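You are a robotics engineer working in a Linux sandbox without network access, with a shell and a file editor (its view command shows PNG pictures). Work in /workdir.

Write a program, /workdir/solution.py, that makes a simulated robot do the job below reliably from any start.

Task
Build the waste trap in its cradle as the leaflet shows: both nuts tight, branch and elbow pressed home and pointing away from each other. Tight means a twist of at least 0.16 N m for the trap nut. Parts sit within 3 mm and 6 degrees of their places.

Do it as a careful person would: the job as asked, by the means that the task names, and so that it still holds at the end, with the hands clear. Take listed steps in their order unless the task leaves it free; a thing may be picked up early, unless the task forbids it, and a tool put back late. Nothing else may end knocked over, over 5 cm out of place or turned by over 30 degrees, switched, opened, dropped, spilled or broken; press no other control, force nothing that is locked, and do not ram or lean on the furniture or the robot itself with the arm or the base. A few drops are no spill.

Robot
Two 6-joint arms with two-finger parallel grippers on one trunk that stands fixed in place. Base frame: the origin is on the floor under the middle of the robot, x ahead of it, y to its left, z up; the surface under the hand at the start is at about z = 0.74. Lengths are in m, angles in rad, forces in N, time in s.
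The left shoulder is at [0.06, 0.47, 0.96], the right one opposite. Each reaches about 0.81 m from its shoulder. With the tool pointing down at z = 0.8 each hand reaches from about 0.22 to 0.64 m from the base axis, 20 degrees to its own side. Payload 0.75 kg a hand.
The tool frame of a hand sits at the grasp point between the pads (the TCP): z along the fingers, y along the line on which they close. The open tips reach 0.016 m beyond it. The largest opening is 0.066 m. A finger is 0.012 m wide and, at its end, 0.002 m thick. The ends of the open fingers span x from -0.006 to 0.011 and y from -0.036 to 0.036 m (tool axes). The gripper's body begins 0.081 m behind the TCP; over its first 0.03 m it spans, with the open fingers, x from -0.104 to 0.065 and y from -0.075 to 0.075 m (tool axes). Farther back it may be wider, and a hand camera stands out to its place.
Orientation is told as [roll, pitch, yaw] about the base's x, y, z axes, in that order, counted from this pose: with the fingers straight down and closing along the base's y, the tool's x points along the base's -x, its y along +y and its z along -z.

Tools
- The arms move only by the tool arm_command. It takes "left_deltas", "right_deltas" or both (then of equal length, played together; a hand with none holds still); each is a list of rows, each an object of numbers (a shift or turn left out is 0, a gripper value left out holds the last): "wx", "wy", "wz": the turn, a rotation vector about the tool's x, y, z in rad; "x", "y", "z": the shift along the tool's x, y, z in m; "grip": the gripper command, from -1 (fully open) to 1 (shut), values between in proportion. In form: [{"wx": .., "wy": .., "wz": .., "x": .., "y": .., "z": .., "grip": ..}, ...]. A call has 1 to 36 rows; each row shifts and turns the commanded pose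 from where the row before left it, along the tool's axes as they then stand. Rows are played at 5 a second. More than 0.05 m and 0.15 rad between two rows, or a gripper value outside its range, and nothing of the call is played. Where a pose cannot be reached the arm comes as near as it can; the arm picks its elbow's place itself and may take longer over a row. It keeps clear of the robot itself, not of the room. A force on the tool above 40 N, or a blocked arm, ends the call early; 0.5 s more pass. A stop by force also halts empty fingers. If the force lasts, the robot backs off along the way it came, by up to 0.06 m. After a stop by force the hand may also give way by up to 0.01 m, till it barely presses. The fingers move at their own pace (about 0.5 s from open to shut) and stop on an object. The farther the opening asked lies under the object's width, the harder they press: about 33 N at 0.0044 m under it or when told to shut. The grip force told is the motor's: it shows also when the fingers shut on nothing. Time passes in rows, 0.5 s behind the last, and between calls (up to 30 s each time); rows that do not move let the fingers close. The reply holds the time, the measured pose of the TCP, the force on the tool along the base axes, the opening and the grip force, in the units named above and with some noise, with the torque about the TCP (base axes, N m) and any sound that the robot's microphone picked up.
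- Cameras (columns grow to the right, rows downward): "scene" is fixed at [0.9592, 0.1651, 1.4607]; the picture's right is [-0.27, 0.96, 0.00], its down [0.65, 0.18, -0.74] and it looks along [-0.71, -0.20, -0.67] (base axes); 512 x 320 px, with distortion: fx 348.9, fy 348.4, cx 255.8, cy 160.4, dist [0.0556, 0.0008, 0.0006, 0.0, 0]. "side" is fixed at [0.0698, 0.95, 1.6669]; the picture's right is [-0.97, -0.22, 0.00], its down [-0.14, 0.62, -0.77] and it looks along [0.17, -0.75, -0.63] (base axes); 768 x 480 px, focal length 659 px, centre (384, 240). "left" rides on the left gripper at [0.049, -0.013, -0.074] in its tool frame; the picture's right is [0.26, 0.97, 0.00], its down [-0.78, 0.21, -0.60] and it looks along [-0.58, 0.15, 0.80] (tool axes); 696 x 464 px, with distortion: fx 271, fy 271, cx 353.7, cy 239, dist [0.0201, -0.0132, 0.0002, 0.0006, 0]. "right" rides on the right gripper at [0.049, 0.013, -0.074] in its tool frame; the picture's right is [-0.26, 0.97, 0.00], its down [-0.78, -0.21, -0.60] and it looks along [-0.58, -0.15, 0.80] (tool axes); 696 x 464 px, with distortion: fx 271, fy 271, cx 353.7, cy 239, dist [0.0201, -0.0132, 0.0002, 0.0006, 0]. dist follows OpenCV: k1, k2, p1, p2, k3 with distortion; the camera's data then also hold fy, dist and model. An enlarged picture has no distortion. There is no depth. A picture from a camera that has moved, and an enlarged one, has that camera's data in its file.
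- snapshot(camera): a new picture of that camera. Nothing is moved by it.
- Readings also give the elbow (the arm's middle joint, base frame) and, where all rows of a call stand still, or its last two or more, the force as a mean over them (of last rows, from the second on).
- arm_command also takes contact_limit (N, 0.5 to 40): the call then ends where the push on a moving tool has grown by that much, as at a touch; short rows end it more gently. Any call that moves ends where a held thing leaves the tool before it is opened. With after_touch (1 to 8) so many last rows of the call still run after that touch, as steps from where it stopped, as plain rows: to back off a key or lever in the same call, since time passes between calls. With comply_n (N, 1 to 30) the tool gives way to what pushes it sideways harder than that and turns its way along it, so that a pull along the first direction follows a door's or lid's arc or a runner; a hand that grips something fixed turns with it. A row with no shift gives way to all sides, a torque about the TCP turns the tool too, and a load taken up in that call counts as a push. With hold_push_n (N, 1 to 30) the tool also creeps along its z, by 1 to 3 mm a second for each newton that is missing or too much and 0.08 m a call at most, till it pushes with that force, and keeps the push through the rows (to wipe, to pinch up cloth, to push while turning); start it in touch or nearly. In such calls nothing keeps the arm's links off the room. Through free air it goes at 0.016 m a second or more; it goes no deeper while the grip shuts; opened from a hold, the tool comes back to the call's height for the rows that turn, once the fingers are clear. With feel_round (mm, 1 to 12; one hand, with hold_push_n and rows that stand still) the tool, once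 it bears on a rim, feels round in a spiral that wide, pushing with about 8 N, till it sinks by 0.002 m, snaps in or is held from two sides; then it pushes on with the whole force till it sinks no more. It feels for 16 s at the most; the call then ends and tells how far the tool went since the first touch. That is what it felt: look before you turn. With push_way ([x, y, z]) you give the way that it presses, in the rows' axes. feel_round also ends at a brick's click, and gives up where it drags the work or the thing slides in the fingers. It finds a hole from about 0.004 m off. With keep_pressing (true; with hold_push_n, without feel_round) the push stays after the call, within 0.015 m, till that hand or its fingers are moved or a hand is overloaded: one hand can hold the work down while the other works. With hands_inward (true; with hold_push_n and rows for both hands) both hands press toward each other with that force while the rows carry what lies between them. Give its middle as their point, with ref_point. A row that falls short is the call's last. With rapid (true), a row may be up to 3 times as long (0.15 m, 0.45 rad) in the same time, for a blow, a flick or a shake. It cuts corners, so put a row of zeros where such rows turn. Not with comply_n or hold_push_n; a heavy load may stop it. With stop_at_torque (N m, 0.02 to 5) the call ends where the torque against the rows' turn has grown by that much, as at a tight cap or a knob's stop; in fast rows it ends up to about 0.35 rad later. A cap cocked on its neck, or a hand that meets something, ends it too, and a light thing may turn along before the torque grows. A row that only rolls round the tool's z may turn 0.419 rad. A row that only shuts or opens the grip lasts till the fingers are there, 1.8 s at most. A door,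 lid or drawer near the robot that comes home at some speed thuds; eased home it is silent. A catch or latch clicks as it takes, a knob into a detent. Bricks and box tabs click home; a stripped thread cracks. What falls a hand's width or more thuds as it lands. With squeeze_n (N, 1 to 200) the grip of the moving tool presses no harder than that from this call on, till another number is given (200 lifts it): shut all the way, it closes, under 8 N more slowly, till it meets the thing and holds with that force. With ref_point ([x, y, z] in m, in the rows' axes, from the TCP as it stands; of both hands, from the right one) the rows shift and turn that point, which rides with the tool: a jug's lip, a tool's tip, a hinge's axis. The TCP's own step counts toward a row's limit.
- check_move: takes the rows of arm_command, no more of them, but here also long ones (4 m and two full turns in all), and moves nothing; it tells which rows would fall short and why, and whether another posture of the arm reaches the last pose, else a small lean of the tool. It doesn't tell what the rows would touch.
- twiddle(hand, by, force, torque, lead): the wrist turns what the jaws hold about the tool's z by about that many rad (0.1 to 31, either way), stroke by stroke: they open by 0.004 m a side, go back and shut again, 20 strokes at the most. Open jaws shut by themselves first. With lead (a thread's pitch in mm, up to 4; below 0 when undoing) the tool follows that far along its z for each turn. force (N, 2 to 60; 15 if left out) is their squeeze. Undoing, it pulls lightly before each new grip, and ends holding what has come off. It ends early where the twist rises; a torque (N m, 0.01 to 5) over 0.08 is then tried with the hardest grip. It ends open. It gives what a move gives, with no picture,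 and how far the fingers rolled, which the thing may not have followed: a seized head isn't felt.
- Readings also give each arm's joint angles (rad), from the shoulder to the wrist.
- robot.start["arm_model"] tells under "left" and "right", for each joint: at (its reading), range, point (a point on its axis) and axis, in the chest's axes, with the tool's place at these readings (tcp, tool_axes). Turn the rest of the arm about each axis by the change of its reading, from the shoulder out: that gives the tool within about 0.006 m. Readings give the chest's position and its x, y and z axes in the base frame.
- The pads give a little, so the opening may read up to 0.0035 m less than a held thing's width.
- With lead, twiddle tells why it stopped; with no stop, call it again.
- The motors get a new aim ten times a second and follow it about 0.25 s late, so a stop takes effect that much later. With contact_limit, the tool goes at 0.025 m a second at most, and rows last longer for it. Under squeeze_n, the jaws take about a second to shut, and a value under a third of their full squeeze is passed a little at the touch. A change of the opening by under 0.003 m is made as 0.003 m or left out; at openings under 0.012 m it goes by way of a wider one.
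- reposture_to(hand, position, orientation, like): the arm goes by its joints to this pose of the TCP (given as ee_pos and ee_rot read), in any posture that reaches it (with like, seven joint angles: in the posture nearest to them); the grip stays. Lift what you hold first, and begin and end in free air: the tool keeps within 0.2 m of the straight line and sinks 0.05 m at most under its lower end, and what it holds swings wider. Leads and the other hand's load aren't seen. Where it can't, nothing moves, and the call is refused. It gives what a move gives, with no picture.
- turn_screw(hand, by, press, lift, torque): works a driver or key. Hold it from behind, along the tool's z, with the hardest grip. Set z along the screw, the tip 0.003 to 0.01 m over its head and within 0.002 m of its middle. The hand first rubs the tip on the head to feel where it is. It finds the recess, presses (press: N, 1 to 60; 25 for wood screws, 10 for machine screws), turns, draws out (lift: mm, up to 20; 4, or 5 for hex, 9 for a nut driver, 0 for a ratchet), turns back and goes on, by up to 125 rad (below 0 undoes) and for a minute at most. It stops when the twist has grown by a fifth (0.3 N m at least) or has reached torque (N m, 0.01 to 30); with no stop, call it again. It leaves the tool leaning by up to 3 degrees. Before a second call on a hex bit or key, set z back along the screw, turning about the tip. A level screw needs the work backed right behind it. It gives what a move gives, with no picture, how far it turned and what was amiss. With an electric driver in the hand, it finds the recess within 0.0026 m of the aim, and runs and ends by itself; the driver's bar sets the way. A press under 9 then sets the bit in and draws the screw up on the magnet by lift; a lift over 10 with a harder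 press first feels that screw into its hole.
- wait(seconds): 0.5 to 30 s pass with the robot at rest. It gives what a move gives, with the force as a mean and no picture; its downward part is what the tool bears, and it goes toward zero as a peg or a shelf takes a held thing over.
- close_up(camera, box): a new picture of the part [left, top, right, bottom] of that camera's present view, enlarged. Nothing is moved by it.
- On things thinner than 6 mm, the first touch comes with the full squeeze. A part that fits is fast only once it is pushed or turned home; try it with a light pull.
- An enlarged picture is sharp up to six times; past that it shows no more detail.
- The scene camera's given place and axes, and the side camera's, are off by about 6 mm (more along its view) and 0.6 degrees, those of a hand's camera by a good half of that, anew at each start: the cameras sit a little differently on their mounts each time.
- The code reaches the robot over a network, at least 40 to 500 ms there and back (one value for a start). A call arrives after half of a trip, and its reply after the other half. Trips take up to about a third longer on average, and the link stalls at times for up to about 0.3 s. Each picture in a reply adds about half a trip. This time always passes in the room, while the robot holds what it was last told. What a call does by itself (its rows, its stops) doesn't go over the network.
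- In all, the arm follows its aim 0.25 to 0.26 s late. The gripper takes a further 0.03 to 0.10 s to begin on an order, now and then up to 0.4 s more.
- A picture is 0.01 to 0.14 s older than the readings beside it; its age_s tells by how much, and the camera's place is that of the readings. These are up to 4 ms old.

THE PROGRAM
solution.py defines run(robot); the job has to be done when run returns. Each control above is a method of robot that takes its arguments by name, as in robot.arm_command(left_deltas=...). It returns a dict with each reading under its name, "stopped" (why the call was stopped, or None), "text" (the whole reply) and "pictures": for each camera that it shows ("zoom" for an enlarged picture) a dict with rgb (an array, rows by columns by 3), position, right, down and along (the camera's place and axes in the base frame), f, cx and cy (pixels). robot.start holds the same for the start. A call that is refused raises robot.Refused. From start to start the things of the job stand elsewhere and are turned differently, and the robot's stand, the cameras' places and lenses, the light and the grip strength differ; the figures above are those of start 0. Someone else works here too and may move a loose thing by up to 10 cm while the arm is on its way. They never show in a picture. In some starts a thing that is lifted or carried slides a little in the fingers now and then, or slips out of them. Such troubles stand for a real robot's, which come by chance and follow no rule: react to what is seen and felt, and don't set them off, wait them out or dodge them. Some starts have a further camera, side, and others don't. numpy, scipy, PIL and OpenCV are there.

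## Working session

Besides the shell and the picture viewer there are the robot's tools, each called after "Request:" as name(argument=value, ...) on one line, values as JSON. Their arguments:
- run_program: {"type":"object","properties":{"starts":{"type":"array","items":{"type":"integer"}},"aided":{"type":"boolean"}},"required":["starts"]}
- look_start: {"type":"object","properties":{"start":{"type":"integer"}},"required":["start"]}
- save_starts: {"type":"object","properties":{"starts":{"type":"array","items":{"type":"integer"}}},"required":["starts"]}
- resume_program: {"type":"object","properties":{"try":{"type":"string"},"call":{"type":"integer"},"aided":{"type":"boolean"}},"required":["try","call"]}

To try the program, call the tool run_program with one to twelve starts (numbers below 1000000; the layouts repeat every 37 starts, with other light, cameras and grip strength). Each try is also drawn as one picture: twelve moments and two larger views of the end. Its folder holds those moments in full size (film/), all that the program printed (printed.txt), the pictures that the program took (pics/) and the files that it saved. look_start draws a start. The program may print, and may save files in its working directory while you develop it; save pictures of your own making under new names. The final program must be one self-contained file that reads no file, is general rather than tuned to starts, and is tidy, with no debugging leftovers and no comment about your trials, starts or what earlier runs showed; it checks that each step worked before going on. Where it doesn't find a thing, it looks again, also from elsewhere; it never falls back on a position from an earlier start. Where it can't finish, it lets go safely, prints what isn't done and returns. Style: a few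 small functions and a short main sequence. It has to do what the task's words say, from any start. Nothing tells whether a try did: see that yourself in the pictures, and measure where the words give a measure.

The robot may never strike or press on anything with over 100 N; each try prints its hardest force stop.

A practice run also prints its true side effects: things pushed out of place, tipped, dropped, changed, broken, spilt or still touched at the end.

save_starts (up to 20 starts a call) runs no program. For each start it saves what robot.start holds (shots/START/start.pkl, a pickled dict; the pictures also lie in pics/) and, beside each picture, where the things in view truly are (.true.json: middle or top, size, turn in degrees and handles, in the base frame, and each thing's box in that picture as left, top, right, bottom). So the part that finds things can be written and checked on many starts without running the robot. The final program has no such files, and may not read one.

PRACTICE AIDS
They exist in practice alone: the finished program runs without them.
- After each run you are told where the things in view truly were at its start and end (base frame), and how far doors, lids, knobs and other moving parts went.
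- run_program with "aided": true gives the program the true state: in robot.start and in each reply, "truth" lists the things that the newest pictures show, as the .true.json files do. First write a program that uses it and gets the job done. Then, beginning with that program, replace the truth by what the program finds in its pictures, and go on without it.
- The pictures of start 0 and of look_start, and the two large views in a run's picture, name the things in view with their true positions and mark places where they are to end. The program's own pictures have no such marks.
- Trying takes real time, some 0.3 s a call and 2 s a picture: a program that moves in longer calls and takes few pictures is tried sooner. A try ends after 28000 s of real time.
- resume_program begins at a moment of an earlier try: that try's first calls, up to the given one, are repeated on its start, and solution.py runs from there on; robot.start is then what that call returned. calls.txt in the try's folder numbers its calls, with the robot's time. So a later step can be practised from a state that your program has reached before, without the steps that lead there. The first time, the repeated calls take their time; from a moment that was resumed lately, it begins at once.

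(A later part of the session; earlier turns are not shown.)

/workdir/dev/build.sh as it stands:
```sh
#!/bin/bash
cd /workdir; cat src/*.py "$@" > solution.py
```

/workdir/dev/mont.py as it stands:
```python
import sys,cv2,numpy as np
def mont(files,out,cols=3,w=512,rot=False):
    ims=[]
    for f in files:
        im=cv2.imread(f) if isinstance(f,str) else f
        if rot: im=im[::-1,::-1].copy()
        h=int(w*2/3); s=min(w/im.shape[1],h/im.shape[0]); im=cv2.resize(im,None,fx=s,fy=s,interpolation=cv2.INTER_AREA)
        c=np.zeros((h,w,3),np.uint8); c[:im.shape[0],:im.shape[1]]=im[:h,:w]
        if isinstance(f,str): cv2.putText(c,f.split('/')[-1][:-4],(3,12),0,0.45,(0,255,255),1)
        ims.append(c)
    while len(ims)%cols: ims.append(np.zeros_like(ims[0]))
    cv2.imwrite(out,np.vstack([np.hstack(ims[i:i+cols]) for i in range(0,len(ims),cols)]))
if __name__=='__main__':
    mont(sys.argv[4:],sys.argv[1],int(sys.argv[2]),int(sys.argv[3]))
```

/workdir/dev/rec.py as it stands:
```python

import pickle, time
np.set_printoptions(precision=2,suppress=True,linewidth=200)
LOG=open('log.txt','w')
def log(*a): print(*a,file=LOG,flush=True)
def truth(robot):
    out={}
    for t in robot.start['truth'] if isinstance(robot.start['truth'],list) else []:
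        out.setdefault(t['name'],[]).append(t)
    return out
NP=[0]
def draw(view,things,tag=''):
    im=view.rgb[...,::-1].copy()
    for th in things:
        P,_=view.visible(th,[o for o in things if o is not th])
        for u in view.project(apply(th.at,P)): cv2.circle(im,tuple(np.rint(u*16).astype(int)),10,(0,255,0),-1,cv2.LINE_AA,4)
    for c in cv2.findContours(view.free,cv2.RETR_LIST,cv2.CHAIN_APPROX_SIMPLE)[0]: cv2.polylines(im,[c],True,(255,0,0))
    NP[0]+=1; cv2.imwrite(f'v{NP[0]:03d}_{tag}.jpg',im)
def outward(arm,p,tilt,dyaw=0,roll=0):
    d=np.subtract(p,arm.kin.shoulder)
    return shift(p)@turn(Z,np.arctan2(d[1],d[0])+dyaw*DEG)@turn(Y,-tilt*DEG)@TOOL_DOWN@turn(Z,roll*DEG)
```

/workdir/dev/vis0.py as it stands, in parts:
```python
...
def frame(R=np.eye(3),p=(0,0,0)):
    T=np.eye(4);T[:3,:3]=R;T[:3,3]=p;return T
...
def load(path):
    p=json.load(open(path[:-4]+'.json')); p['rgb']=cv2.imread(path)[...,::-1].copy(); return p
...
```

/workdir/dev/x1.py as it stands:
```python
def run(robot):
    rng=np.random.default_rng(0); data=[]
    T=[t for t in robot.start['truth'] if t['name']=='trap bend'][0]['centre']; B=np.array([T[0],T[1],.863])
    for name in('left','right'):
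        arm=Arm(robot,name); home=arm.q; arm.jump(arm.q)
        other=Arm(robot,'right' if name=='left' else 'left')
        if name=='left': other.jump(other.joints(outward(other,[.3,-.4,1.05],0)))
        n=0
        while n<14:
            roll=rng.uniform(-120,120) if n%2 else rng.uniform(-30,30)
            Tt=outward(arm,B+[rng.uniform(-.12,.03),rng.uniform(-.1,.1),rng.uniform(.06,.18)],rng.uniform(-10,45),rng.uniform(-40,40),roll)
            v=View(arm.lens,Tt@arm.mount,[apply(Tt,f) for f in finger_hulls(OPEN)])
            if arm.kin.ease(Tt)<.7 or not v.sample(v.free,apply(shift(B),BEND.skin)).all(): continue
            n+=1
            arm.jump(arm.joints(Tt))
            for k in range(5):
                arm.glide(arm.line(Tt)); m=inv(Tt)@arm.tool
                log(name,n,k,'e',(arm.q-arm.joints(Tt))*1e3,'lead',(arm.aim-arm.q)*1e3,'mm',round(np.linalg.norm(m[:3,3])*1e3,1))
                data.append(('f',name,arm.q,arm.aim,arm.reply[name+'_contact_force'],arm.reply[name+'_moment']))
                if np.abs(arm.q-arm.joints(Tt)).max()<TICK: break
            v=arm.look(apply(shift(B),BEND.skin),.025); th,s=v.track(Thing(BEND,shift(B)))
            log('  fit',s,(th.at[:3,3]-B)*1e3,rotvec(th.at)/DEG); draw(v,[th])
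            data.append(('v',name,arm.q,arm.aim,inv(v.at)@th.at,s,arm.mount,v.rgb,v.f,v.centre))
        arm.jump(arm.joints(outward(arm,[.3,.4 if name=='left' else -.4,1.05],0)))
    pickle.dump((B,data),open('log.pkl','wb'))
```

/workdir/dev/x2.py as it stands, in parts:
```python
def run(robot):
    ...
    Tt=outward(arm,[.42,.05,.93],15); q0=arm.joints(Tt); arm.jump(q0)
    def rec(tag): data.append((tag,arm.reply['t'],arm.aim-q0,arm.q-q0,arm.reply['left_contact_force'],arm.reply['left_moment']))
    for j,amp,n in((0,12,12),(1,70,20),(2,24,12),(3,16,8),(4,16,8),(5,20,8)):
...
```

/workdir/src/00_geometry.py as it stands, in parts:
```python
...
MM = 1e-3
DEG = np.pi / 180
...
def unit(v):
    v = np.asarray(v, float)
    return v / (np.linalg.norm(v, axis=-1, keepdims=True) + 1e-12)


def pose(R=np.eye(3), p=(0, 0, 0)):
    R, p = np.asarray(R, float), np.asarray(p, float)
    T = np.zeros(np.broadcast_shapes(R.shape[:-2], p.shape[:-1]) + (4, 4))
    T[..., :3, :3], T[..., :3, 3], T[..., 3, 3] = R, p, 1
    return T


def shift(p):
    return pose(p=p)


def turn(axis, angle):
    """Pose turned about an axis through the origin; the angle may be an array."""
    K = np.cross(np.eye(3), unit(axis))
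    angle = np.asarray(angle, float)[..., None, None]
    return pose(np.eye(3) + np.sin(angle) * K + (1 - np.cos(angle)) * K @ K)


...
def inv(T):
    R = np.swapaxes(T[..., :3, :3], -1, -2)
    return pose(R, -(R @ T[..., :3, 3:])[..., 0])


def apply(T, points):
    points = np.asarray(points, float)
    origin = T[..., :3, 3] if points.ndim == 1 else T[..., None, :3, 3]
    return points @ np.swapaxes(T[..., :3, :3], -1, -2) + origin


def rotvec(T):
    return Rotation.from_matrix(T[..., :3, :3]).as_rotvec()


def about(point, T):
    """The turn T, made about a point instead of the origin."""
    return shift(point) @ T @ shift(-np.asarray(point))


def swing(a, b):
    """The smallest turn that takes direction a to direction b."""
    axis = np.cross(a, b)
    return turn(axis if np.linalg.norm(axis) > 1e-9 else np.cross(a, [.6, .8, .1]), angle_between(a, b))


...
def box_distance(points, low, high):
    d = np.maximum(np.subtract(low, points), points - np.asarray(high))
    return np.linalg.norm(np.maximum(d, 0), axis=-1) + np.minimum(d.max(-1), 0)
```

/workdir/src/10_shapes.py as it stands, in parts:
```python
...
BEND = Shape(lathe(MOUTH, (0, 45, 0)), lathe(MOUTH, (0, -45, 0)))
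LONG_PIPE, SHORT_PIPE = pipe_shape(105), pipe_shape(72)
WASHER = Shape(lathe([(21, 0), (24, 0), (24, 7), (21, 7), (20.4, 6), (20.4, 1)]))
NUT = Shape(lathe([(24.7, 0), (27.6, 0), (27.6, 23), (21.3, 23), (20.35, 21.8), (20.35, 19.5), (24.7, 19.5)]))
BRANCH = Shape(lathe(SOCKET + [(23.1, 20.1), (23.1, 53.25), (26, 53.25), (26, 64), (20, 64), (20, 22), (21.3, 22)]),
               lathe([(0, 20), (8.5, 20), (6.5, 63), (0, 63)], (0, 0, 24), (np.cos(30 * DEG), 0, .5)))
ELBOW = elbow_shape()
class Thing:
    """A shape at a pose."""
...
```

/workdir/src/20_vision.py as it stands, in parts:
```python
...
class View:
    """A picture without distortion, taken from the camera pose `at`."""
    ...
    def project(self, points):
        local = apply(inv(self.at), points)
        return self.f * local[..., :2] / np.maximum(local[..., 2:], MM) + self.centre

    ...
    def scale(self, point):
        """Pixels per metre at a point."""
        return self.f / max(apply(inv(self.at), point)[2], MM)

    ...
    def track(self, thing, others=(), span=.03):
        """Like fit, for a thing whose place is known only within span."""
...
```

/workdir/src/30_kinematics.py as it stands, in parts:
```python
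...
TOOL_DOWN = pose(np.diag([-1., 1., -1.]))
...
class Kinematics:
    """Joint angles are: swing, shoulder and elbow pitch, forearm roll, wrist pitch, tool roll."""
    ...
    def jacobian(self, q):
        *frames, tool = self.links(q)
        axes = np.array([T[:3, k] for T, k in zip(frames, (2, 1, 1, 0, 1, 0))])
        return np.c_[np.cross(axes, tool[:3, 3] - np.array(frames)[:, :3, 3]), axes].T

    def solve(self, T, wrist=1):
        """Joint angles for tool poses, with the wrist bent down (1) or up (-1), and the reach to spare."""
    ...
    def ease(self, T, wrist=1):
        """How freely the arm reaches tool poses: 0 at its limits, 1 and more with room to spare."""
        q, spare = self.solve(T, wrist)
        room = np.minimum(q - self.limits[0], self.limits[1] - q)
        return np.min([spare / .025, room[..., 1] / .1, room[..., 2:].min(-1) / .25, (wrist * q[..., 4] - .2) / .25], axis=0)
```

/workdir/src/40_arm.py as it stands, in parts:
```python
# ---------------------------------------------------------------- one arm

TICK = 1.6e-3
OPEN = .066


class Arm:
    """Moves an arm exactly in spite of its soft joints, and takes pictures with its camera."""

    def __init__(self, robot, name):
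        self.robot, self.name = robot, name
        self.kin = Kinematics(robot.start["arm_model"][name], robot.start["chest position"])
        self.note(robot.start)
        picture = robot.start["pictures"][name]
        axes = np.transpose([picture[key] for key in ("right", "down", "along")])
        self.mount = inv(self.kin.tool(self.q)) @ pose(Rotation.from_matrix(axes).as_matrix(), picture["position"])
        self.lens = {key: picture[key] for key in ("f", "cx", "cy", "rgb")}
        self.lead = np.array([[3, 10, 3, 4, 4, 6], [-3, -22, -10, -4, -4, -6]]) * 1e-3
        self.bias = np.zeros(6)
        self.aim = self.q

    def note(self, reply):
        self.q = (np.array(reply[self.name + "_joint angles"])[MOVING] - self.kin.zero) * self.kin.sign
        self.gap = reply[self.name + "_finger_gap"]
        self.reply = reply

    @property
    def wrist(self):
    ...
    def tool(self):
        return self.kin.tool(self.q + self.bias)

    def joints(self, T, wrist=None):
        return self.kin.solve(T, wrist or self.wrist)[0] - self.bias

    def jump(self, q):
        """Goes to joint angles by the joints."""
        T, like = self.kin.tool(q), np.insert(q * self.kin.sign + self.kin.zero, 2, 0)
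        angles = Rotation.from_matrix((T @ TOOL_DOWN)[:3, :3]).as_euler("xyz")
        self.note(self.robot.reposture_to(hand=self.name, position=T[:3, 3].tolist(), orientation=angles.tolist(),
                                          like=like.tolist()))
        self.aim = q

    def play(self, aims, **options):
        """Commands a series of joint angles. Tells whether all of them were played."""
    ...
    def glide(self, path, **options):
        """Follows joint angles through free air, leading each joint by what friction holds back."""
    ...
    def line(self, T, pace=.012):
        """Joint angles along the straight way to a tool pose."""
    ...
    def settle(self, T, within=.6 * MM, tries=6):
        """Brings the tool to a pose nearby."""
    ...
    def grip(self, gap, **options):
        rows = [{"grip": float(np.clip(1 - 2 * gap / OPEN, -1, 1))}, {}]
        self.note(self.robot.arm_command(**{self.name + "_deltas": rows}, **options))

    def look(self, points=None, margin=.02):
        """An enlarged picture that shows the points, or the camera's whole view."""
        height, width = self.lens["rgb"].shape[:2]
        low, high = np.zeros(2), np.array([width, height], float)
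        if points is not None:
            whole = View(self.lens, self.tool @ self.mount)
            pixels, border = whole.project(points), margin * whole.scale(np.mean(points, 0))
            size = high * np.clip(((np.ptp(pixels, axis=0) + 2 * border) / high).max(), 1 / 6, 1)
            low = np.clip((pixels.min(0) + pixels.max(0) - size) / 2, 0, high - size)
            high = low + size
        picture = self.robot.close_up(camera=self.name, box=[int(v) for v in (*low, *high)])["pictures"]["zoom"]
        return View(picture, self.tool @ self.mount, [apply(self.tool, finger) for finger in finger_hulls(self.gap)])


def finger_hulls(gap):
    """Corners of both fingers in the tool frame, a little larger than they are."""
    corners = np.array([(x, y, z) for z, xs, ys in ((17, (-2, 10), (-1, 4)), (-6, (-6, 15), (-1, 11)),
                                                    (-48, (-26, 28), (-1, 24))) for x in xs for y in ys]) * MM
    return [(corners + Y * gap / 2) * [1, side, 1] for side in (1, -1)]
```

View /workdir/pics/a.png

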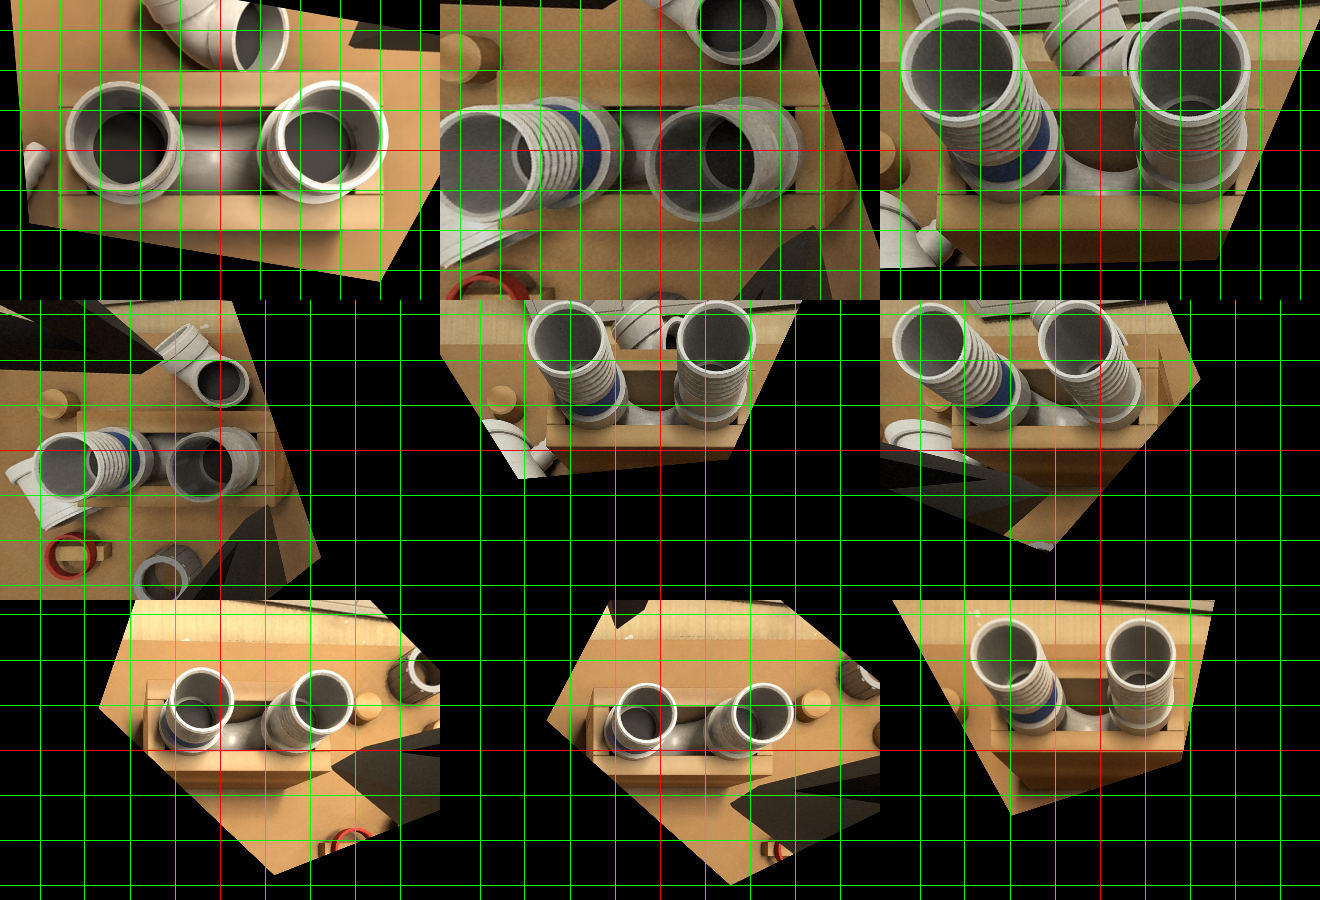

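```bash
cd /workdir && python3 - <<'E'
p='src/40_arm.py'; s=open(p).read()
s=s[:s.index('def finger_hulls')]
s=s.replace('''# ---------------------------------------------------------------- one arm

TICK = 1.6e-3
OPEN = .066
''','''# ---------------------------------------------------------------- one arm

TICK = 1.6e-3
OPEN = .066
STIFFNESS = np.array([43, 265, 227, 10.4, 37, 10.4])
FINGER = np.array([(16, 0, 8.5, 2), (-6, -4, 13.5, 9.5), (-48, -24, 26, 22), (-81, -24, 26, 22)]) * MM
HOUSING = [((-35, -75, -135), (35, 75, -81)), ((-108, -25, -150), (-35, 25, -85)),
           ((33, -33, -100), (66, 33, -60)), ((-40, -40, -260), (40, 40, -135))]


def finger_points(gap, heights, spread=0):
    """Points along the edges of both fingers, in the tool frame."""
    low, high, thick = (np.interp(heights, FINGER[::-1, 0], column[::-1]) for column in FINGER.T[1:])
    points = np.vstack([np.c_[x, gap / 2 + y, heights] for x in (low - spread, (low + high) / 2, high + spread)
                        for y in (0 * thick - spread, thick + spread)])
    return np.array([points, points * [1, -1, 1]])


def box_points(low, high, step=20):
    grid = np.stack(np.meshgrid(*[np.linspace(a, b, (b - a) // step + 2) for a, b in zip(low, high)]), -1)
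    return grid[((grid == low) | (grid == high)).any(-1)] * MM


def hand_points(gap):
    fingers = finger_points(gap, np.array([16, 8, 0, -10, -22, -35, -48, -64]) * MM)
    return np.vstack([*fingers, *(box_points(*box) for box in HOUSING)])
''')
s=s.replace('''        return View(picture, self.tool @ self.mount, [apply(self.tool, finger) for finger in finger_hulls(self.gap)])
''','''        return View(picture, self.tool @ self.mount, self.blind_spots(self.tool, self.gap))

    @staticmethod
    def blind_spots(tool, gap):
        return [apply(tool, finger) for finger in finger_points(gap, [.017, -.006, -.048], 1.2 * MM)]

    def find_fingers(self, views):
        """Corrects the camera's place on the hand from the dark fingers in pictures of equal frame."""
        bright = np.max([cv2.GaussianBlur(view.rgb.max(2), (0, 0), 1) for view in views], axis=0)
        dark = bright < .42 * np.percentile(bright, 75)
        depth = ndimage.distance_transform_edt(~dark) - ndimage.distance_transform_edt(dark)
        depth = ndimage.gaussian_filter(depth - .5 * np.sign(depth), 1)
        edges = finger_points(self.gap, np.linspace(.015, -.006, 8)).reshape(2, 6, 8, 3)[:, [0, 5]].reshape(-1, 3)
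        view = views[0]

        def misfit(offset):
            pixels = view.project(apply(view.at @ inv(self.mount), edges - offset * MM))
            return np.r_[ndimage.map_coordinates(depth, pixels.T[::-1], order=1, mode="nearest"), offset / 4]

        fits = [least_squares(misfit, guess, loss="soft_l1") for guess in 4 * np.r_[np.eye(3), -np.eye(3)]]
        best = min(fits, key=lambda fit: fit.cost)
        self.mount = shift(best.x * MM) @ self.mount
        return best.x, best.cost
''')
open(p,'w').write(s)
E
cat > src/50_bench.py <<'E'
# ---------------------------------------------------------------- the bench and moves across it

TABLE, BOARD, RIM = .74, .758, .863
PLATFORM = ((-1, -1, 0), (.17, 1, .833))
FIXTURES = np.array([[(-210, -350, -130), (130, 350, -105)], [(-41, -82, -130), (41, 82, -38)]]
                    + [[(-118, y - 32, -130), (-102, y + 32, -95)] for y in (-150, 150)]
                    + [[(35, y - 15, -130), (65, y + 15, -95)] for y in (-260, -170, 170, 260)]) * MM


class Bench:
    """What is known of the work: the bend in its cradle, the loose parts and those built in."""

    def __init__(self, robot):
        self.arms = [Arm(robot, name) for name in ("left", "right")]
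        self.bend, self.loose, self.built = None, [], []

    def distance(self, points, skip=()):
        """From points to the nearest thing or fixture."""
        local = apply(inv(self.bend.at), points)
        leaflet = np.maximum(.9 * (.19 - local[..., 0] + .5 * (points[..., 2] - TABLE)),
                             np.maximum(np.abs(local[..., 1]) - .3, points[..., 2] - 1.005))
        d = np.min([points[..., 2] - TABLE, box_distance(points, *PLATFORM), leaflet], axis=0)
        low = points[..., 2] < RIM
        d[low] = np.min([d[low]] + [box_distance(local[low], *box) for box in FIXTURES], axis=0)
        for thing in (self.bend, *self.loose, *self.built):
            if thing not in skip:
                near = ((points - thing.middle) ** 2).sum(-1) < (thing.shape.radius + .04) ** 2
                d[near] = np.minimum(d[near], thing.distance(points[near]))
        return d

    def clearance(self, tools, points, skip=()):
        """For tool poses: how far the points that ride on the tool stay from everything."""
        chunks = np.array_split(tools, len(tools) // 400 + 1)
        return np.concatenate([self.distance(apply(chunk, points), skip).min(-1) for chunk in chunks])

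    def travel(self, arm, q, load=None):
        """Takes an arm to joint angles on a clear way, after parking the other one."""
        for other in self.arms:
            if other is not arm and np.abs(other.aim - parking(other)).max() > .05:
                self.steer(other, parking(other))
        self.steer(arm, q, load)

    def steer(self, arm, q, load=None):
        points = hand_points(arm.gap)
        if load is not None:
            points = np.vstack([points, apply(load.at, load.shape.skin)])
        routes = []
        for height in (0, .92, .97, 1.02, 1.07, 1.12, 1.17):
            corners = np.array([arm.q, *raised(arm, arm.q, height), *raised(arm, q, height)[::-1], q])
            path = np.concatenate([np.linspace(a, b, int(np.abs(b - a).max() / .04) + 2)
                                   for a, b in zip(corners, corners[1:])])
            tools = arm.kin.tool(path + arm.bias)
            room = self.clearance(tools, points)
            away = np.linalg.norm(tools[:, None, :3, 3] - tools[[0, -1], :3, 3], axis=-1)
            wanted = np.minimum((np.minimum(room[[0, -1]], .01) - .003 + .4 * away).min(1), .035)
            routes.append(((room - wanted).min(), corners))
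            if routes[-1][0] >= 0:
                break
        for corner in max(routes, key=lambda route: route[0])[1][1:]:
            arm.jump(corner)

    def viewpoint(self, arm, target, distance, tilt=10, swivel=0, roll=0):
        """Joint angles, near the wished tool angles, from which the camera sees a point past the fingers."""
        tilts, swivels, ranges = (a.ravel() for a in np.meshgrid(np.arange(-20, 61, 10), np.arange(-60, 61, 20),
                                                                 distance + np.arange(5) * .03))
        way = target - arm.kin.shoulder
        tools = turn(Z, np.arctan2(way[1], way[0]) + swivels * DEG) @ leaning(tilts * DEG) @ turn(Z, roll * DEG)
        sight = arm.mount[:3, 3] + ranges[:, None] * (arm.mount[:3, :3] @ unit([0, -.35, 1]))
        tools[:, :3, 3] = target - (tools[:, :3, :3] @ sight[..., None])[..., 0]
        fault = np.abs(tilts - tilt) / 10 + np.abs(swivels - swivel) / 20 + (ranges - distance) / .03
        fault += 100 * np.maximum(.8 - arm.kin.ease(tools), 0)
        fault += 2000 * np.maximum(.03 - self.clearance(tools, hand_points(OPEN)), 0)
        return arm.joints(tools[fault.argmin()], 1)


def leaning(tilt):
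    """The tool pointing down and, by the tilt, ahead."""
    return turn(Y, -tilt) @ TOOL_DOWN


def parking(arm):
    return arm.joints(shift(arm.kin.shoulder + [.27, 0, .12]) @ TOOL_DOWN, 1)


def raised(arm, q, height):
    """Joint angles on the way up to a height: straight up, and drawn in where the reach ends."""
    T, wrist = arm.kin.tool(q + arm.bias), 1 if q[4] >= 0 else -1
    rise = height - T[2, 3]
    if rise < .02:
        return []
    inward = unit((arm.kin.shoulder - T[:3, 3]) * [1, 1, 0])
    tools = shift(rise * Z + np.arange(0, .2, .01)[:, None] * inward) @ T
    above = arm.joints(tools[(arm.kin.solve(tools, wrist)[1] > .015).argmax()], wrist)
    return [np.clip(above, *(arm.kin.limits + [[.05], [-.05]]))]


def calibrate(bench):
    """Finds the offsets of the joints and the true place of the bend from views of it."""
    sights = []
    for index, arm in enumerate(bench.arms):
        backdrops = []
        for distance, tilt, swivel, roll in ((.24, 0, 0, 0), (.17, 30, 40, 0), (.17, 10, 0, 90), (.17, 10, 0, -90),
                                             (.17, 30, -40, 0), (.15, 20, 0, 0)):
            bench.travel(arm, bench.viewpoint(arm, bench.bend.middle, distance, tilt, swivel, roll))
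            if len(backdrops) < 2:
                backdrops.append(arm.look(box=(150, 140, 546, 404)))
                if len(backdrops) == 2:
                    log('fingers', arm.find_fingers(backdrops))
            view = arm.look(apply(bench.bend.at, BEND.skin), .03)
            seen, score = view.track(bench.bend)
            log('bend', score)
            if score > .5:
                sights.append((index, arm.q, inv(view.at) @ seen.at))

    def misfit(x):
        bend = shift(x[12:15]) @ turn(Z, x[15])
        errors = np.array([inv(bend) @ bench.arms[i].kin.tool(q + x[6 * i:6 * i + 6]) @ bench.arms[i].mount @ seen
                           for i, q, seen in sights])
        return np.r_[errors[:, :3, 3].ravel() / MM, rotvec(errors).ravel() / (.5 * DEG),
                     x[:12] / np.tile([.015, .01, .015, .04, .025, .04], 2), (x[14] - RIM) / .002]

    fit = least_squares(misfit, np.r_[np.zeros(12), bench.bend.at[:3, 3], 0], loss="soft_l1", x_scale=.01)
    log('calib', fit.x * 1e3, np.sqrt(np.mean(fit.fun ** 2)))
    bench.arms[0].bias, bench.arms[1].bias = fit.x[:6], fit.x[6:12]
    bench.bend = Thing(BEND, shift(fit.x[12:15]) @ turn(Z, fit.x[15]))


E
python3 - <<'E'
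p='/workdir/src/40_arm.py'; s=open(p).read()
a=s.index('    def look('); b=s.index('    @staticmethod')
s=s[:a]+'''    def look(self, points=None, margin=.02, box=None):
        """An enlarged picture that shows the points, or else the box or the camera's whole view."""
        whole = np.array(self.lens["rgb"].shape[1::-1], float)
        if points is not None:
            lens = View(self.lens, self.tool @ self.mount)
            pixels, border = lens.project(points).clip(0, whole), margin * lens.scale(np.mean(points, 0))
            size = whole * np.clip(((np.ptp(pixels, axis=0) + 2 * border) / whole).max(), 1 / 6, 1)
            corner = np.clip((pixels.min(0) + pixels.max(0) - size) / 2, 0, whole - size)
            box = (*corner, *(corner + size))
        picture = self.robot.close_up(camera=self.name, box=[int(v) for v in box or (0, 0, *whole)])["pictures"]["zoom"]
        return View(picture, self.tool @ self.mount, self.blind_spots(self.tool, self.gap))

'''+s[b:]
open(p,'w').write(s)
E
cat >> dev/rec.py <<'E'
def upright(robot,name,near=None):
    ts=[t for t in robot.start['truth'] if t['name']==name]
    if near is not None: ts.sort(key=lambda t:np.linalg.norm(np.subtract(t['centre'][:2],near[:2])))
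    t=ts[0]; return shift([t['centre'][0],t['centre'][1],t['foot_top_z'][0]])
def aided_bench(robot):
    b=Bench(robot); B=upright(robot,'trap bend'); B[2,3]=RIM; b.bend=Thing(BEND,B)
    for t in robot.start['truth']:
        sh={'long pipe':LONG_PIPE,'short pipe':SHORT_PIPE,'sealing washer':WASHER,'trap nut':NUT}.get(t['name'])
        if sh: b.loose.append(Thing(sh,shift([t['centre'][0],t['centre'][1],t['foot_top_z'][0]])))
    return b
def save_state(b): pickle.dump(dict(arms=[{k:v for k,v in a.__dict__.items() if k not in('robot',)} for a in b.arms],bend=b.bend.at,loose=[(NAMES[t.shape],t.at) for t in b.loose],built=[(NAMES[t.shape],t.at) for t in b.built]),open('state%d.pkl'%len(__import__('glob').glob('state*.pkl')),'wb'))
NAMES={LONG_PIPE:'long',SHORT_PIPE:'short',WASHER:'washer',NUT:'nut',BRANCH:'branch',ELBOW:'elbow',BEND:'bend'}
def st(arm,tag=''):
    r=arm.reply; n=arm.name
    log(tag,'t',r['t'],'tcp',arm.tool[:3,3]*1e3,'lead',((arm.aim-arm.q)*1e3).round(),'F',r[n+'_contact_force'],'M',r[n+'_moment'],'gap',r[n+'_finger_gap'],r[n+'_finger_force'],r['stopped'] or '',*[l for l in r['text'].split('\n') if 'sound' in l or 'heard' in l])
def guard(f):
    def run(robot):
        try: f(robot)
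        except Exception: import traceback; log(traceback.format_exc())
    return run
E
cat > dev/x3.py <<'E'
def grasp_round(h,tilt,zc): return shift(h*Z)@leaning(tilt)@shift([-.003,0,-zc])
def heading(arm,p): d=p-arm.kin.shoulder; return np.arctan2(d[1],d[0])
def level(T): return shift(T[:3,3])
def pick(b,arm,th,G,az,squeeze):
    T=level(th.at)@turn(Z,az)@G; H=T@shift(-.045*Z)
    b.travel(arm,arm.joints(H,1)); v=arm.look(apply(th.at,th.shape.skin)); s,sc=v.track(th); draw(v,[s],'pre')
    log('pick',sc,(s.at[:3,3]-th.at[:3,3])*1e3,s.at[:3,2]/DEG)
    T=shift(s.middle-th.middle)@T; arm.settle(T@shift(-.03*Z),2*MM); arm.settle(T,1.5*MM); st(arm,'at')
    arm.grip(0,squeeze_n=squeeze); st(arm,'shut'); rel=Thing(th.shape,inv(arm.tool)@s.at); b.loose.remove(th)
    arm.glide(arm.line(shift(.05*Z)@arm.tool))
    g=Thing(th.shape,arm.tool@rel.at); v=arm.look(apply(g.at,th.shape.skin)); s,sc=v.track(g,span=.01); draw(v,[s],'held')
    log('held',sc,(inv(arm.tool)@s.at)[:3,3]*1e3,rel.at[:3,3]*1e3,(inv(arm.tool)@s.at)[:3,2]/DEG); return Thing(th.shape,inv(arm.tool)@s.at)
def sight(b,arm,held,base,seat):
    """base: Thing, seat: pose in base frame"""
    g=Thing(held.shape,arm.tool@held.at); S=base.at@seat
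    v=arm.look(np.vstack([apply(g.at,g.shape.skin),apply(S,WASHER.skin-.02*Z)]),.015)
    s,sc=v.fit(g,[base]); t,tc=v.track(base,[s],span=.008); s,sc=v.fit(s,[t]); draw(v,[s,t],'align')
    held.at=inv(arm.tool)@s.at; S=t.at@seat
    e=apply(inv(S),s.at[:3,3]); log('  sight %.2f %.2f'%(sc,tc),'foot',e*1e3,'tilt',s.at[:2,2]/DEG,'base',(t.at[:3,3]-base.at[:3,3])*1e3,t.at[:2,2]/DEG); return s,t,S
def aligned(arm,s,S,h,axis=Z):
    R=about(s.at[:3,3],swing(s.at[:3,2],axis)); return shift(S[:3,3]+h*axis-s.at[:3,3])@R@arm.tool
def push(arm,T,F):
    q=arm.joints(T); arm.play([q+np.where(q>arm.q,arm.lead[0],arm.lead[1])*[0,1,1,0,0,0]+arm.kin.jacobian(q)[:3].T@(-F*Z)/STIFFNESS]*2)
@guard
def run(robot):
    b=aided_bench(robot); calibrate(b); save_state(b)
    for arm,sh,y,tilt,off in((b.arms[0],LONG_PIPE,.045,15,0),(b.arms[1],SHORT_PIPE,-.045,25,.0025)):
        th=[t for t in b.loose if t.shape is sh][0]; G=grasp_round(sh.high[2]-.004-.018,tilt*DEG,.003)
        held=pick(b,arm,th,G,heading(arm,th.middle),200)
        S=b.bend.at@shift(y*Y); T=shift(S[:3,3]+.025*Z)@turn(Z,heading(arm,S[:3,3]))@G
        b.travel(arm,arm.joints(T,1),held)
        for h in(.012,.004,.004):
            s,t,S=sight(b,arm,held,b.bend,shift(y*Y)); T=shift(off*X)@aligned(arm,s,S,h); arm.glide(arm.line(T,.004)); st(arm,'hover')
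        s,t,S=sight(b,arm,held,b.bend,shift(y*Y))
        for k in range(6):
            arm.glide(arm.line(shift(-.008*Z)@pose(T[:3,:3],[*T[:2,3],arm.tool[2,3]]),.002)); st(arm,'down')
            if k in(0,1,5): s,t,S=sight(b,arm,held,b.bend,shift(y*Y))
        T=arm.tool
        for F in(5,10,20,30): push(arm,T,F); st(arm,'push %d'%F)
        s,t,S=sight(b,arm,held,b.bend,shift(y*Y))
        push(arm,arm.tool,0); st(arm,'relax'); arm.grip(.055); st(arm,'open'); arm.glide(arm.line(arm.tool@shift(-.05*Z))); arm.grip(OPEN)
        v=arm.look(apply(s.at,sh.skin)); s,sc=v.track(s,[b.bend],.01); draw(v,[s,b.bend],'end'); log('end',sc,s.at[:3,3]*1e3,s.at[:3,2]/DEG); b.built.append(s); save_state(b)
E
dev/build.sh dev/rec.py dev/x3.py
```

```text
(no output)
```

Request:
run_program(starts=[0], aided=true)

```text
start 0: the program ran to its end; ended at 36 s after 30 calls; force stops 0; side effects: none; picture: runs/015_start0/film.png
truly, at the start (base frame, m): long pipe middle [0.421, 0.192, 0.81], turned -56.0 degrees; sealing washer middle [0.29, 0.15, 0.771], turned -90.0 degrees; short pipe middle [0.231, -0.214, 0.794], turned 109.0 degrees; sealing washer middle [0.29, -0.15, 0.771], turned -90.0 degrees; trap nut middle [0.261, 0.258, 0.769], turned 30.0 degrees; appliance branch middle [0.224, 0.03, 0.777], turned 43.0 degrees; trap nut middle [0.488, -0.234, 0.769], turned -174.0 degrees; outlet elbow middle [0.327, -0.232, 0.782], turned 158.0 degrees; trap bend middle [0.4, 0.0, 0.811], turned -90.0 degrees; waste trap board middle [0.36, 0.0, 0.782], turned -90.0 degrees; leaflet middle [0.686, -0.085, 0.873], turned -96.0 degrees
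truly, at the end (base frame, m): long pipe middle [0.421, 0.192, 0.81], turned -56.0 degrees; sealing washer middle [0.29, 0.15, 0.771], turned -90.0 degrees; short pipe middle [0.231, -0.214, 0.794], turned 109.0 degrees; sealing washer middle [0.29, -0.15, 0.771], turned -90.0 degrees; trap nut middle [0.261, 0.258, 0.769], turned 30.0 degrees; appliance branch middle [0.224, 0.03, 0.777], turned 43.0 degrees; trap nut middle [0.488, -0.234, 0.769], turned -174.0 degrees; outlet elbow middle [0.327, -0.232, 0.782], turned 158.0 degrees; trap bend middle [0.4, 0.0, 0.811], turned -90.0 degrees; waste trap board middle [0.36, 0.0, 0.782], turned -90.0 degrees; leaflet middle [0.686, -0.085, 0.873], turned -96.0 degrees
```

```bash
cd /workdir && d=$(ls -d runs/* | tail -1); cat $d/log.txt
```

```text
bend 0.7796196270714149
fingers (array([-0.08, -0.07, -6.32]), np.float64(7.415537240074732))
bend 0.8100863143024185
bend 0.751672212915523
bend 0.7256657743805666
bend 0.5701956318352356
bend 0.5796756941872204
bend 0.7328114391211655
fingers (array([ 1.8 , -1.15,  2.11]), np.float64(6.289142850364929))
bend 0.7239607734951883
bend 0.7474761453089993
bend 0.6906064608397899
bend 0.6491973997312879
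bend 0.7316720201057133
calib [ 17.51  -3.48  -5.74 -60.71  -7.42   5.12 -14.58   3.65  -2.3   28.01  -8.41 -31.39 403.03  -0.34 864.3   16.12] 0.9484895103223936
Traceback (most recent call last):
  File "solution.py", line 709, in run
    try: f(robot)
         ~^^^^^^^
  File "solution.py", line 737, in run
    b=aided_bench(robot); calibrate(b); save_state(b)
                                        ~~~~~~~~~~^^^
  File "solution.py", line 702, in save_state
    def save_state(b): pickle.dump(dict(arms=[{k:v for k,v in a.__dict__.items() if k not in('robot',)} for a in b.arms],bend=b.bend.at,loose=[(NAMES[t.shape],t.at) for t in b.loose],built=[(NAMES[t.shape],t.at) for t in b.built]),open('state%d.pkl'%len(__import__('glob').glob('state*.pkl')),'wb'))
                       ~~~~~~~~~~~^^^^^^^^^^^^^^^^^^^^^^^^^^^^^^^^^^^^^^^^^^^^^^^^^^^^^^^^^^^^^^^^^^^^^^^^^^^^^^^^^^^^^^^^^^^^^^^^^^^^^^^^^^^^^^^^^^^^^^^^^^^^^^^^^^^^^^^^^^^^^^^^^^^^^^^^^^^^^^^^^^^^^^^^^^^^^^^^^^^^^^^^^^^^^^^^^^^^^^^^^^^^^^^^^^^^^^^^^^^^^^^^^^^^^^^^^^^^^^^^^^^^^^^^^^^^^^^^^^^^^^^^^
_pickle.PicklingError: Can't pickle <class '<run_path>.Kinematics'>: import of module '<run_path>' failed
```

```bash
cd /workdir && python3 - <<'E'
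p='src/40_arm.py'; s=open(p).read()
s=s.replace('''        edges = finger_points(self.gap, np.linspace(.015, -.006, 8)).reshape(2, 6, 8, 3)[:, [0, 5]].reshape(-1, 3)
''','''        lines = finger_points(self.gap, np.linspace(.0154, -.006, 8)).reshape(2, 6, 8, 3)
        edges = np.vstack([*lines[:, 0], *lines[:, 5], *lines[:, [2, 2, 2], 0]])
''')
open(p,'w').write(s)
p='dev/rec.py'; s=open(p).read()
a=s.index('def save_state'); b=s.index('NAMES=')
s=s[:a]+'''def save_state(b,tag=''):
    n=b.arms[0].robot._n-1; log('== state',n,tag)
    pickle.dump(dict(arms=[{k:(v.__dict__ if k=='kin' else v) for k,v in a.__dict__.items() if k!='robot'} for a in b.arms],bend=b.bend.at,loose=[(NAMES[t.shape],t.at) for t in b.loose],built=[(NAMES[t.shape],t.at) for t in b.built]),open('state%d.pkl'%n,'wb'))
def load_state(robot,path):
    d=pickle.load(open(path,'rb')); b=Bench.__new__(Bench); b.arms=[]; S={v:k for k,v in NAMES.items()}
    for x in d['arms']:
        a=Arm.__new__(Arm); a.__dict__.update(x); a.kin=Kinematics.__new__(Kinematics); a.kin.__dict__.update(x['kin']); a.robot=robot; b.arms.append(a)
    b.bend=Thing(BEND,d['bend']); b.loose=[Thing(S[n],T) for n,T in d['loose']]; b.built=[Thing(S[n],T) for n,T in d['built']]; return b
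'''+s[b:]
open(p,'w').write(s)
E
dev/build.sh dev/rec.py dev/x3.py
```

```text
(no output)
```

Request:
run_program(starts=[0], aided=true)

```text
start 0: the program ran to its end; ended at 88 s after 76 calls; force stops 0; side effects: none; picture: runs/016_start0/film.png
truly, at the start (base frame, m): long pipe middle [0.421, 0.192, 0.81], turned -56.0 degrees; sealing washer middle [0.29, 0.15, 0.771], turned -90.0 degrees; short pipe middle [0.231, -0.214, 0.794], turned 109.0 degrees; sealing washer middle [0.29, -0.15, 0.771], turned -90.0 degrees; trap nut middle [0.261, 0.258, 0.769], turned 30.0 degrees; appliance branch middle [0.224, 0.03, 0.777], turned 43.0 degrees; trap nut middle [0.488, -0.234, 0.769], turned -174.0 degrees; outlet elbow middle [0.327, -0.232, 0.782], turned 158.0 degrees; trap bend middle [0.4, 0.0, 0.811], turned -90.0 degrees; waste trap board middle [0.36, 0.0, 0.782], turned -90.0 degrees; leaflet middle [0.686, -0.085, 0.873], turned -96.0 degrees
truly, at the end (base frame, m): long pipe middle [0.399, 0.045, 0.885], turned -65.0 degrees; sealing washer middle [0.29, 0.15, 0.771], turned -90.0 degrees; short pipe middle [0.231, -0.214, 0.794], turned 109.0 degrees; sealing washer middle [0.29, -0.15, 0.771], turned -90.0 degrees; trap nut middle [0.261, 0.258, 0.769], turned 30.0 degrees; appliance branch middle [0.224, 0.03, 0.777], turned 43.0 degrees; trap nut middle [0.488, -0.234, 0.769], turned -174.0 degrees; outlet elbow middle [0.327, -0.232, 0.782], turned 158.0 degrees; waste trap board middle [0.36, 0.0, 0.782], turned -90.0 degrees; trap bend middle [0.4, 0.0, 0.811], turned -89.0 degrees
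```

```bash
cd /workdir && d=$(ls -d runs/* | tail -1); grep -v ^bend $d/log.txt
```

```text
fingers (array([-0.19, -0.14, -5.94]), np.float64(16.831108084498997))
fingers (array([ 1.64, -1.13,  2.7 ]), np.float64(14.903697049657426))
calib [ 19.01  -4.08  -5.41 -61.31  -8.    10.92 -13.23   3.15  -2.87  25.77  -7.56 -23.6  403.11   0.06 864.24  11.75] 0.9237929313460522
== state 30 
pick 0.8317067430416214 [2.37 1.28 2.72] [ 0.23 -0.28 57.29]
at t 46.0 tcp [425.79 192.54 852.01] lead [  0.  -4.  -6.  -2. -16.  -4.] F [-8.9, 6.9, 1.7] M [0.23, 0.22, 0.0] gap 0.0661 0.1 
shut t 47.4 tcp [427.43 191.62 852.04] lead [ 0. -6. -4. -4. -9. -3.] F [-2.4, 2.8, 4.1] M [0.26, 0.42, -0.02] gap 0.0386 33.6 
held 0.8277491793407411 [25.85 -0.37 88.1 ] [27.85 -1.27 87.07] [-14.82   0.62 -55.34]
  sight 0.79 0.78 foot [-1.11  2.48 20.67] tilt [ 1.   -0.25] base [ 1.18 -0.13  0.53] [ 0.15 -0.13]
hover t 54.8 tcp [405.64  42.9  966.47] lead [ -4. -41.   3.   4.  -9.  -5.] F [10.3, -13.8, 2.2] M [0.26, 0.25, 0.01] gap 0.0386 33.4 
  sight 0.79 0.79 foot [ 1.42 -0.14 10.28] tilt [0.23 0.22] base [ 0.34 -0.29 -0.14] [ 0.3  -0.33]
hover t 56.7 tcp [403.05  42.9  957.66] lead [ -2. -39.  -9.   1.   1.  -2.] F [9.8, -12.2, 0.6] M [0.09, 0.05, -0.04] gap 0.0386 32.5 
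  sight 0.68 0.80 foot [ 0.22  0.65 -0.29] tilt [ 0.25 -0.5 ] base [-0.28 -0.74  0.12] [ 0.17 -0.38]
hover t 58.4 tcp [402.2   42.21 960.4 ] lead [ -0. -49.  -3.  -7.  -3.  -2.] F [9.4, -11.7, -2.1] M [-0.04, -0.15, -0.07] gap 0.0386 32.5 
  sight 0.76 0.80 foot [-0.68 -0.26  4.02] tilt [-0.29  0.11] base [-0.09 -0.86 -0.08] [ 0.2  -0.25]
down t 60.7 tcp [402.38  43.08 953.88] lead [  1. -45.  -3.  -1.  -3.  -2.] F [11.9, -16.5, 0.8] M [0.32, 0.19, 0.02] gap 0.0386 32.9 
  sight 0.71 0.79 foot [-0.86 -0.62 -4.07] tilt [0.32 0.19] base [ 0.18 -0.47 -0.08] [ 0.15 -0.34]
down t 63.0 tcp [403.34  42.97 943.67] lead [ -2. -11.   1.  -3.  -4.   1.] F [-7.3, 9.5, -0.8] M [-0.3, -0.14, 0.01] gap 0.0386 32.9 
  sight 0.67 0.80 foot [ -0.42   1.01 -14.91] tilt [ 0.31 -0.59] base [ 0.42 -0.99  0.46] [ 0.2  -0.44]
down t 65.2 tcp [402.12  43.   937.05] lead [ -2. -10.   4.   1.  -9.  -3.] F [1.8, -4.0, 4.6] M [0.34, 0.1, 0.0] gap 0.0386 32.6 
down t 67.0 tcp [402.25  42.79 929.49] lead [ -2.  -8.   6.  -2. -11.  -9.] F [1.7, -1.8, 4.6] M [0.35, 0.17, 0.06] gap 0.0386 33.0 
down t 68.8 tcp [403.54  41.64 926.18] lead [-2. -2.  9. -1. -7. -4.] F [6.6, -8.0, 15.0] M [0.34, 0.31, 0.03] gap 0.0386 33.2 
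down t 70.5 tcp [403.14  41.56 926.13] lead [-2. 14.  8.  1. -0. -3.] F [1.0, -2.9, 15.2] M [0.2, 0.16, 0.15] gap 0.0386 32.9 
  sight 0.77 0.77 foot [ -0.09  -0.84 -30.94] tilt [ 0.11 -0.37] base [-0.22 -0.76  0.49] [-0.34 -0.54]
push 5 t 72.0 tcp [403.31  41.35 926.48] lead [ 0. 24. -7. -6.  7.  0.] F [-8.3, 9.6, 10.7] M [-0.23, -0.04, -0.01] gap 0.0386 32.7 
push 10 t 73.0 tcp [403.72  42.43 926.29] lead [-4. 35. 24. -5. 12. -8.] F [12.4, -15.7, 27.0] M [0.16, 0.24, 0.06] gap 0.0386 32.6 
push 20 t 74.0 tcp [402.54  44.62 922.88] lead [ -7.  53.  33. -11.  22. -10.] F [11.4, -11.4, 32.1] M [-0.14, -0.12, -0.01] gap 0.0384 32.2 
push 30 t 74.9 tcp [401.2   46.1  922.85] lead [ -9.  13.  23. -16.  29. -14.] F [16.9, -16.1, 17.4] M [-0.58, -0.57, -0.16] gap 0.0386 32.1 
  sight 0.67 0.80 foot [ -0.8    0.68 -31.17] tilt [-0.57  0.32] base [0.28 0.95 0.93] [-0.58  0.38]
relax t 76.3 tcp [403.    43.87 922.34] lead [ 0.  4. -1. -0. -4.  0.] F [-9.9, 12.1, 6.4] M [-0.11, -0.14, 0.05] gap 0.0384 32.3 
open t 77.4 tcp [402.72  44.21 916.33] lead [ 0. -7. -1. -0. -4.  0.] F [-2.9, 4.1, 2.9] M [0.09, 0.1, 0.02] gap 0.0554 0.1 
end 0.8791240338168961 [402.45  44.34 834.74] [-0.02 -0.3  57.29]
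== state 69 
pick 0.8521978867556069 [1.93 1.82 1.71] [ 0.37  0.52 57.29]
Traceback (most recent call last):
  File "solution.py", line 717, in run
    try: f(robot)
         ~^^^^^^^
  File "solution.py", line 748, in run
    held=pick(b,arm,th,G,heading(arm,th.middle),200)
  File "solution.py", line 727, in pick
    T=shift(s.middle-th.middle)@T; arm.settle(T@shift(-.03*Z),2*MM); arm.settle(T,1.5*MM); st(arm,'at')
                                                                     ~~~~~~~~~~^^^^^^^^^^
  File "solution.py", line 499, in settle
    if not self.glide(self.line(T)):
           ~~~~~~~~~~^^^^^^^^^^^^^^
  File "solution.py", line 481, in glide
    done = self.play(aims + aims[-1:], **options)
  File "solution.py", line 468, in play
    self.jump(self.q)
    ~~~~~~~~~^^^^^^^^
  File "solution.py", line 450, in jump
    self.note(self.robot.reposture_to(hand=self.name, position=T[:3, 3].tolist(), orientation=angles.tolist(),
              ~~~~~~~~~~~~~~~~~~~~~~~^^^^^^^^^^^^^^^^^^^^^^^^^^^^^^^^^^^^^^^^^^^^^^^^^^^^^^^^^^^^^^^^^^^^^^^^^
Refused: it found no way there; nothing moved
```

```bash
cd /workdir && d=$(ls -d runs/* | tail -1); python3 dev/mont.py pics/a.png 3 460 $d/v00[1246]*.jpg $d/v01[01]*.jpg; tail -8 $d/calls.txt; ls $d/film
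```

```text
68 80.3 s arm_command
69 80.4 s close_up
70 82.5 s reposture_to
71 84.8 s reposture_to
72 84.8 s close_up
73 86.2 s arm_command
74 87.2 s arm_command
75 88.3 s arm_command
00_0s.png
01_6s.png
02_20s.png
03_28s.png
04_34s.png
05_45s.png
06_51s.png
07_63s.png
08_69s.png
09_74s.png
10_85s.png
11_88s.png
```

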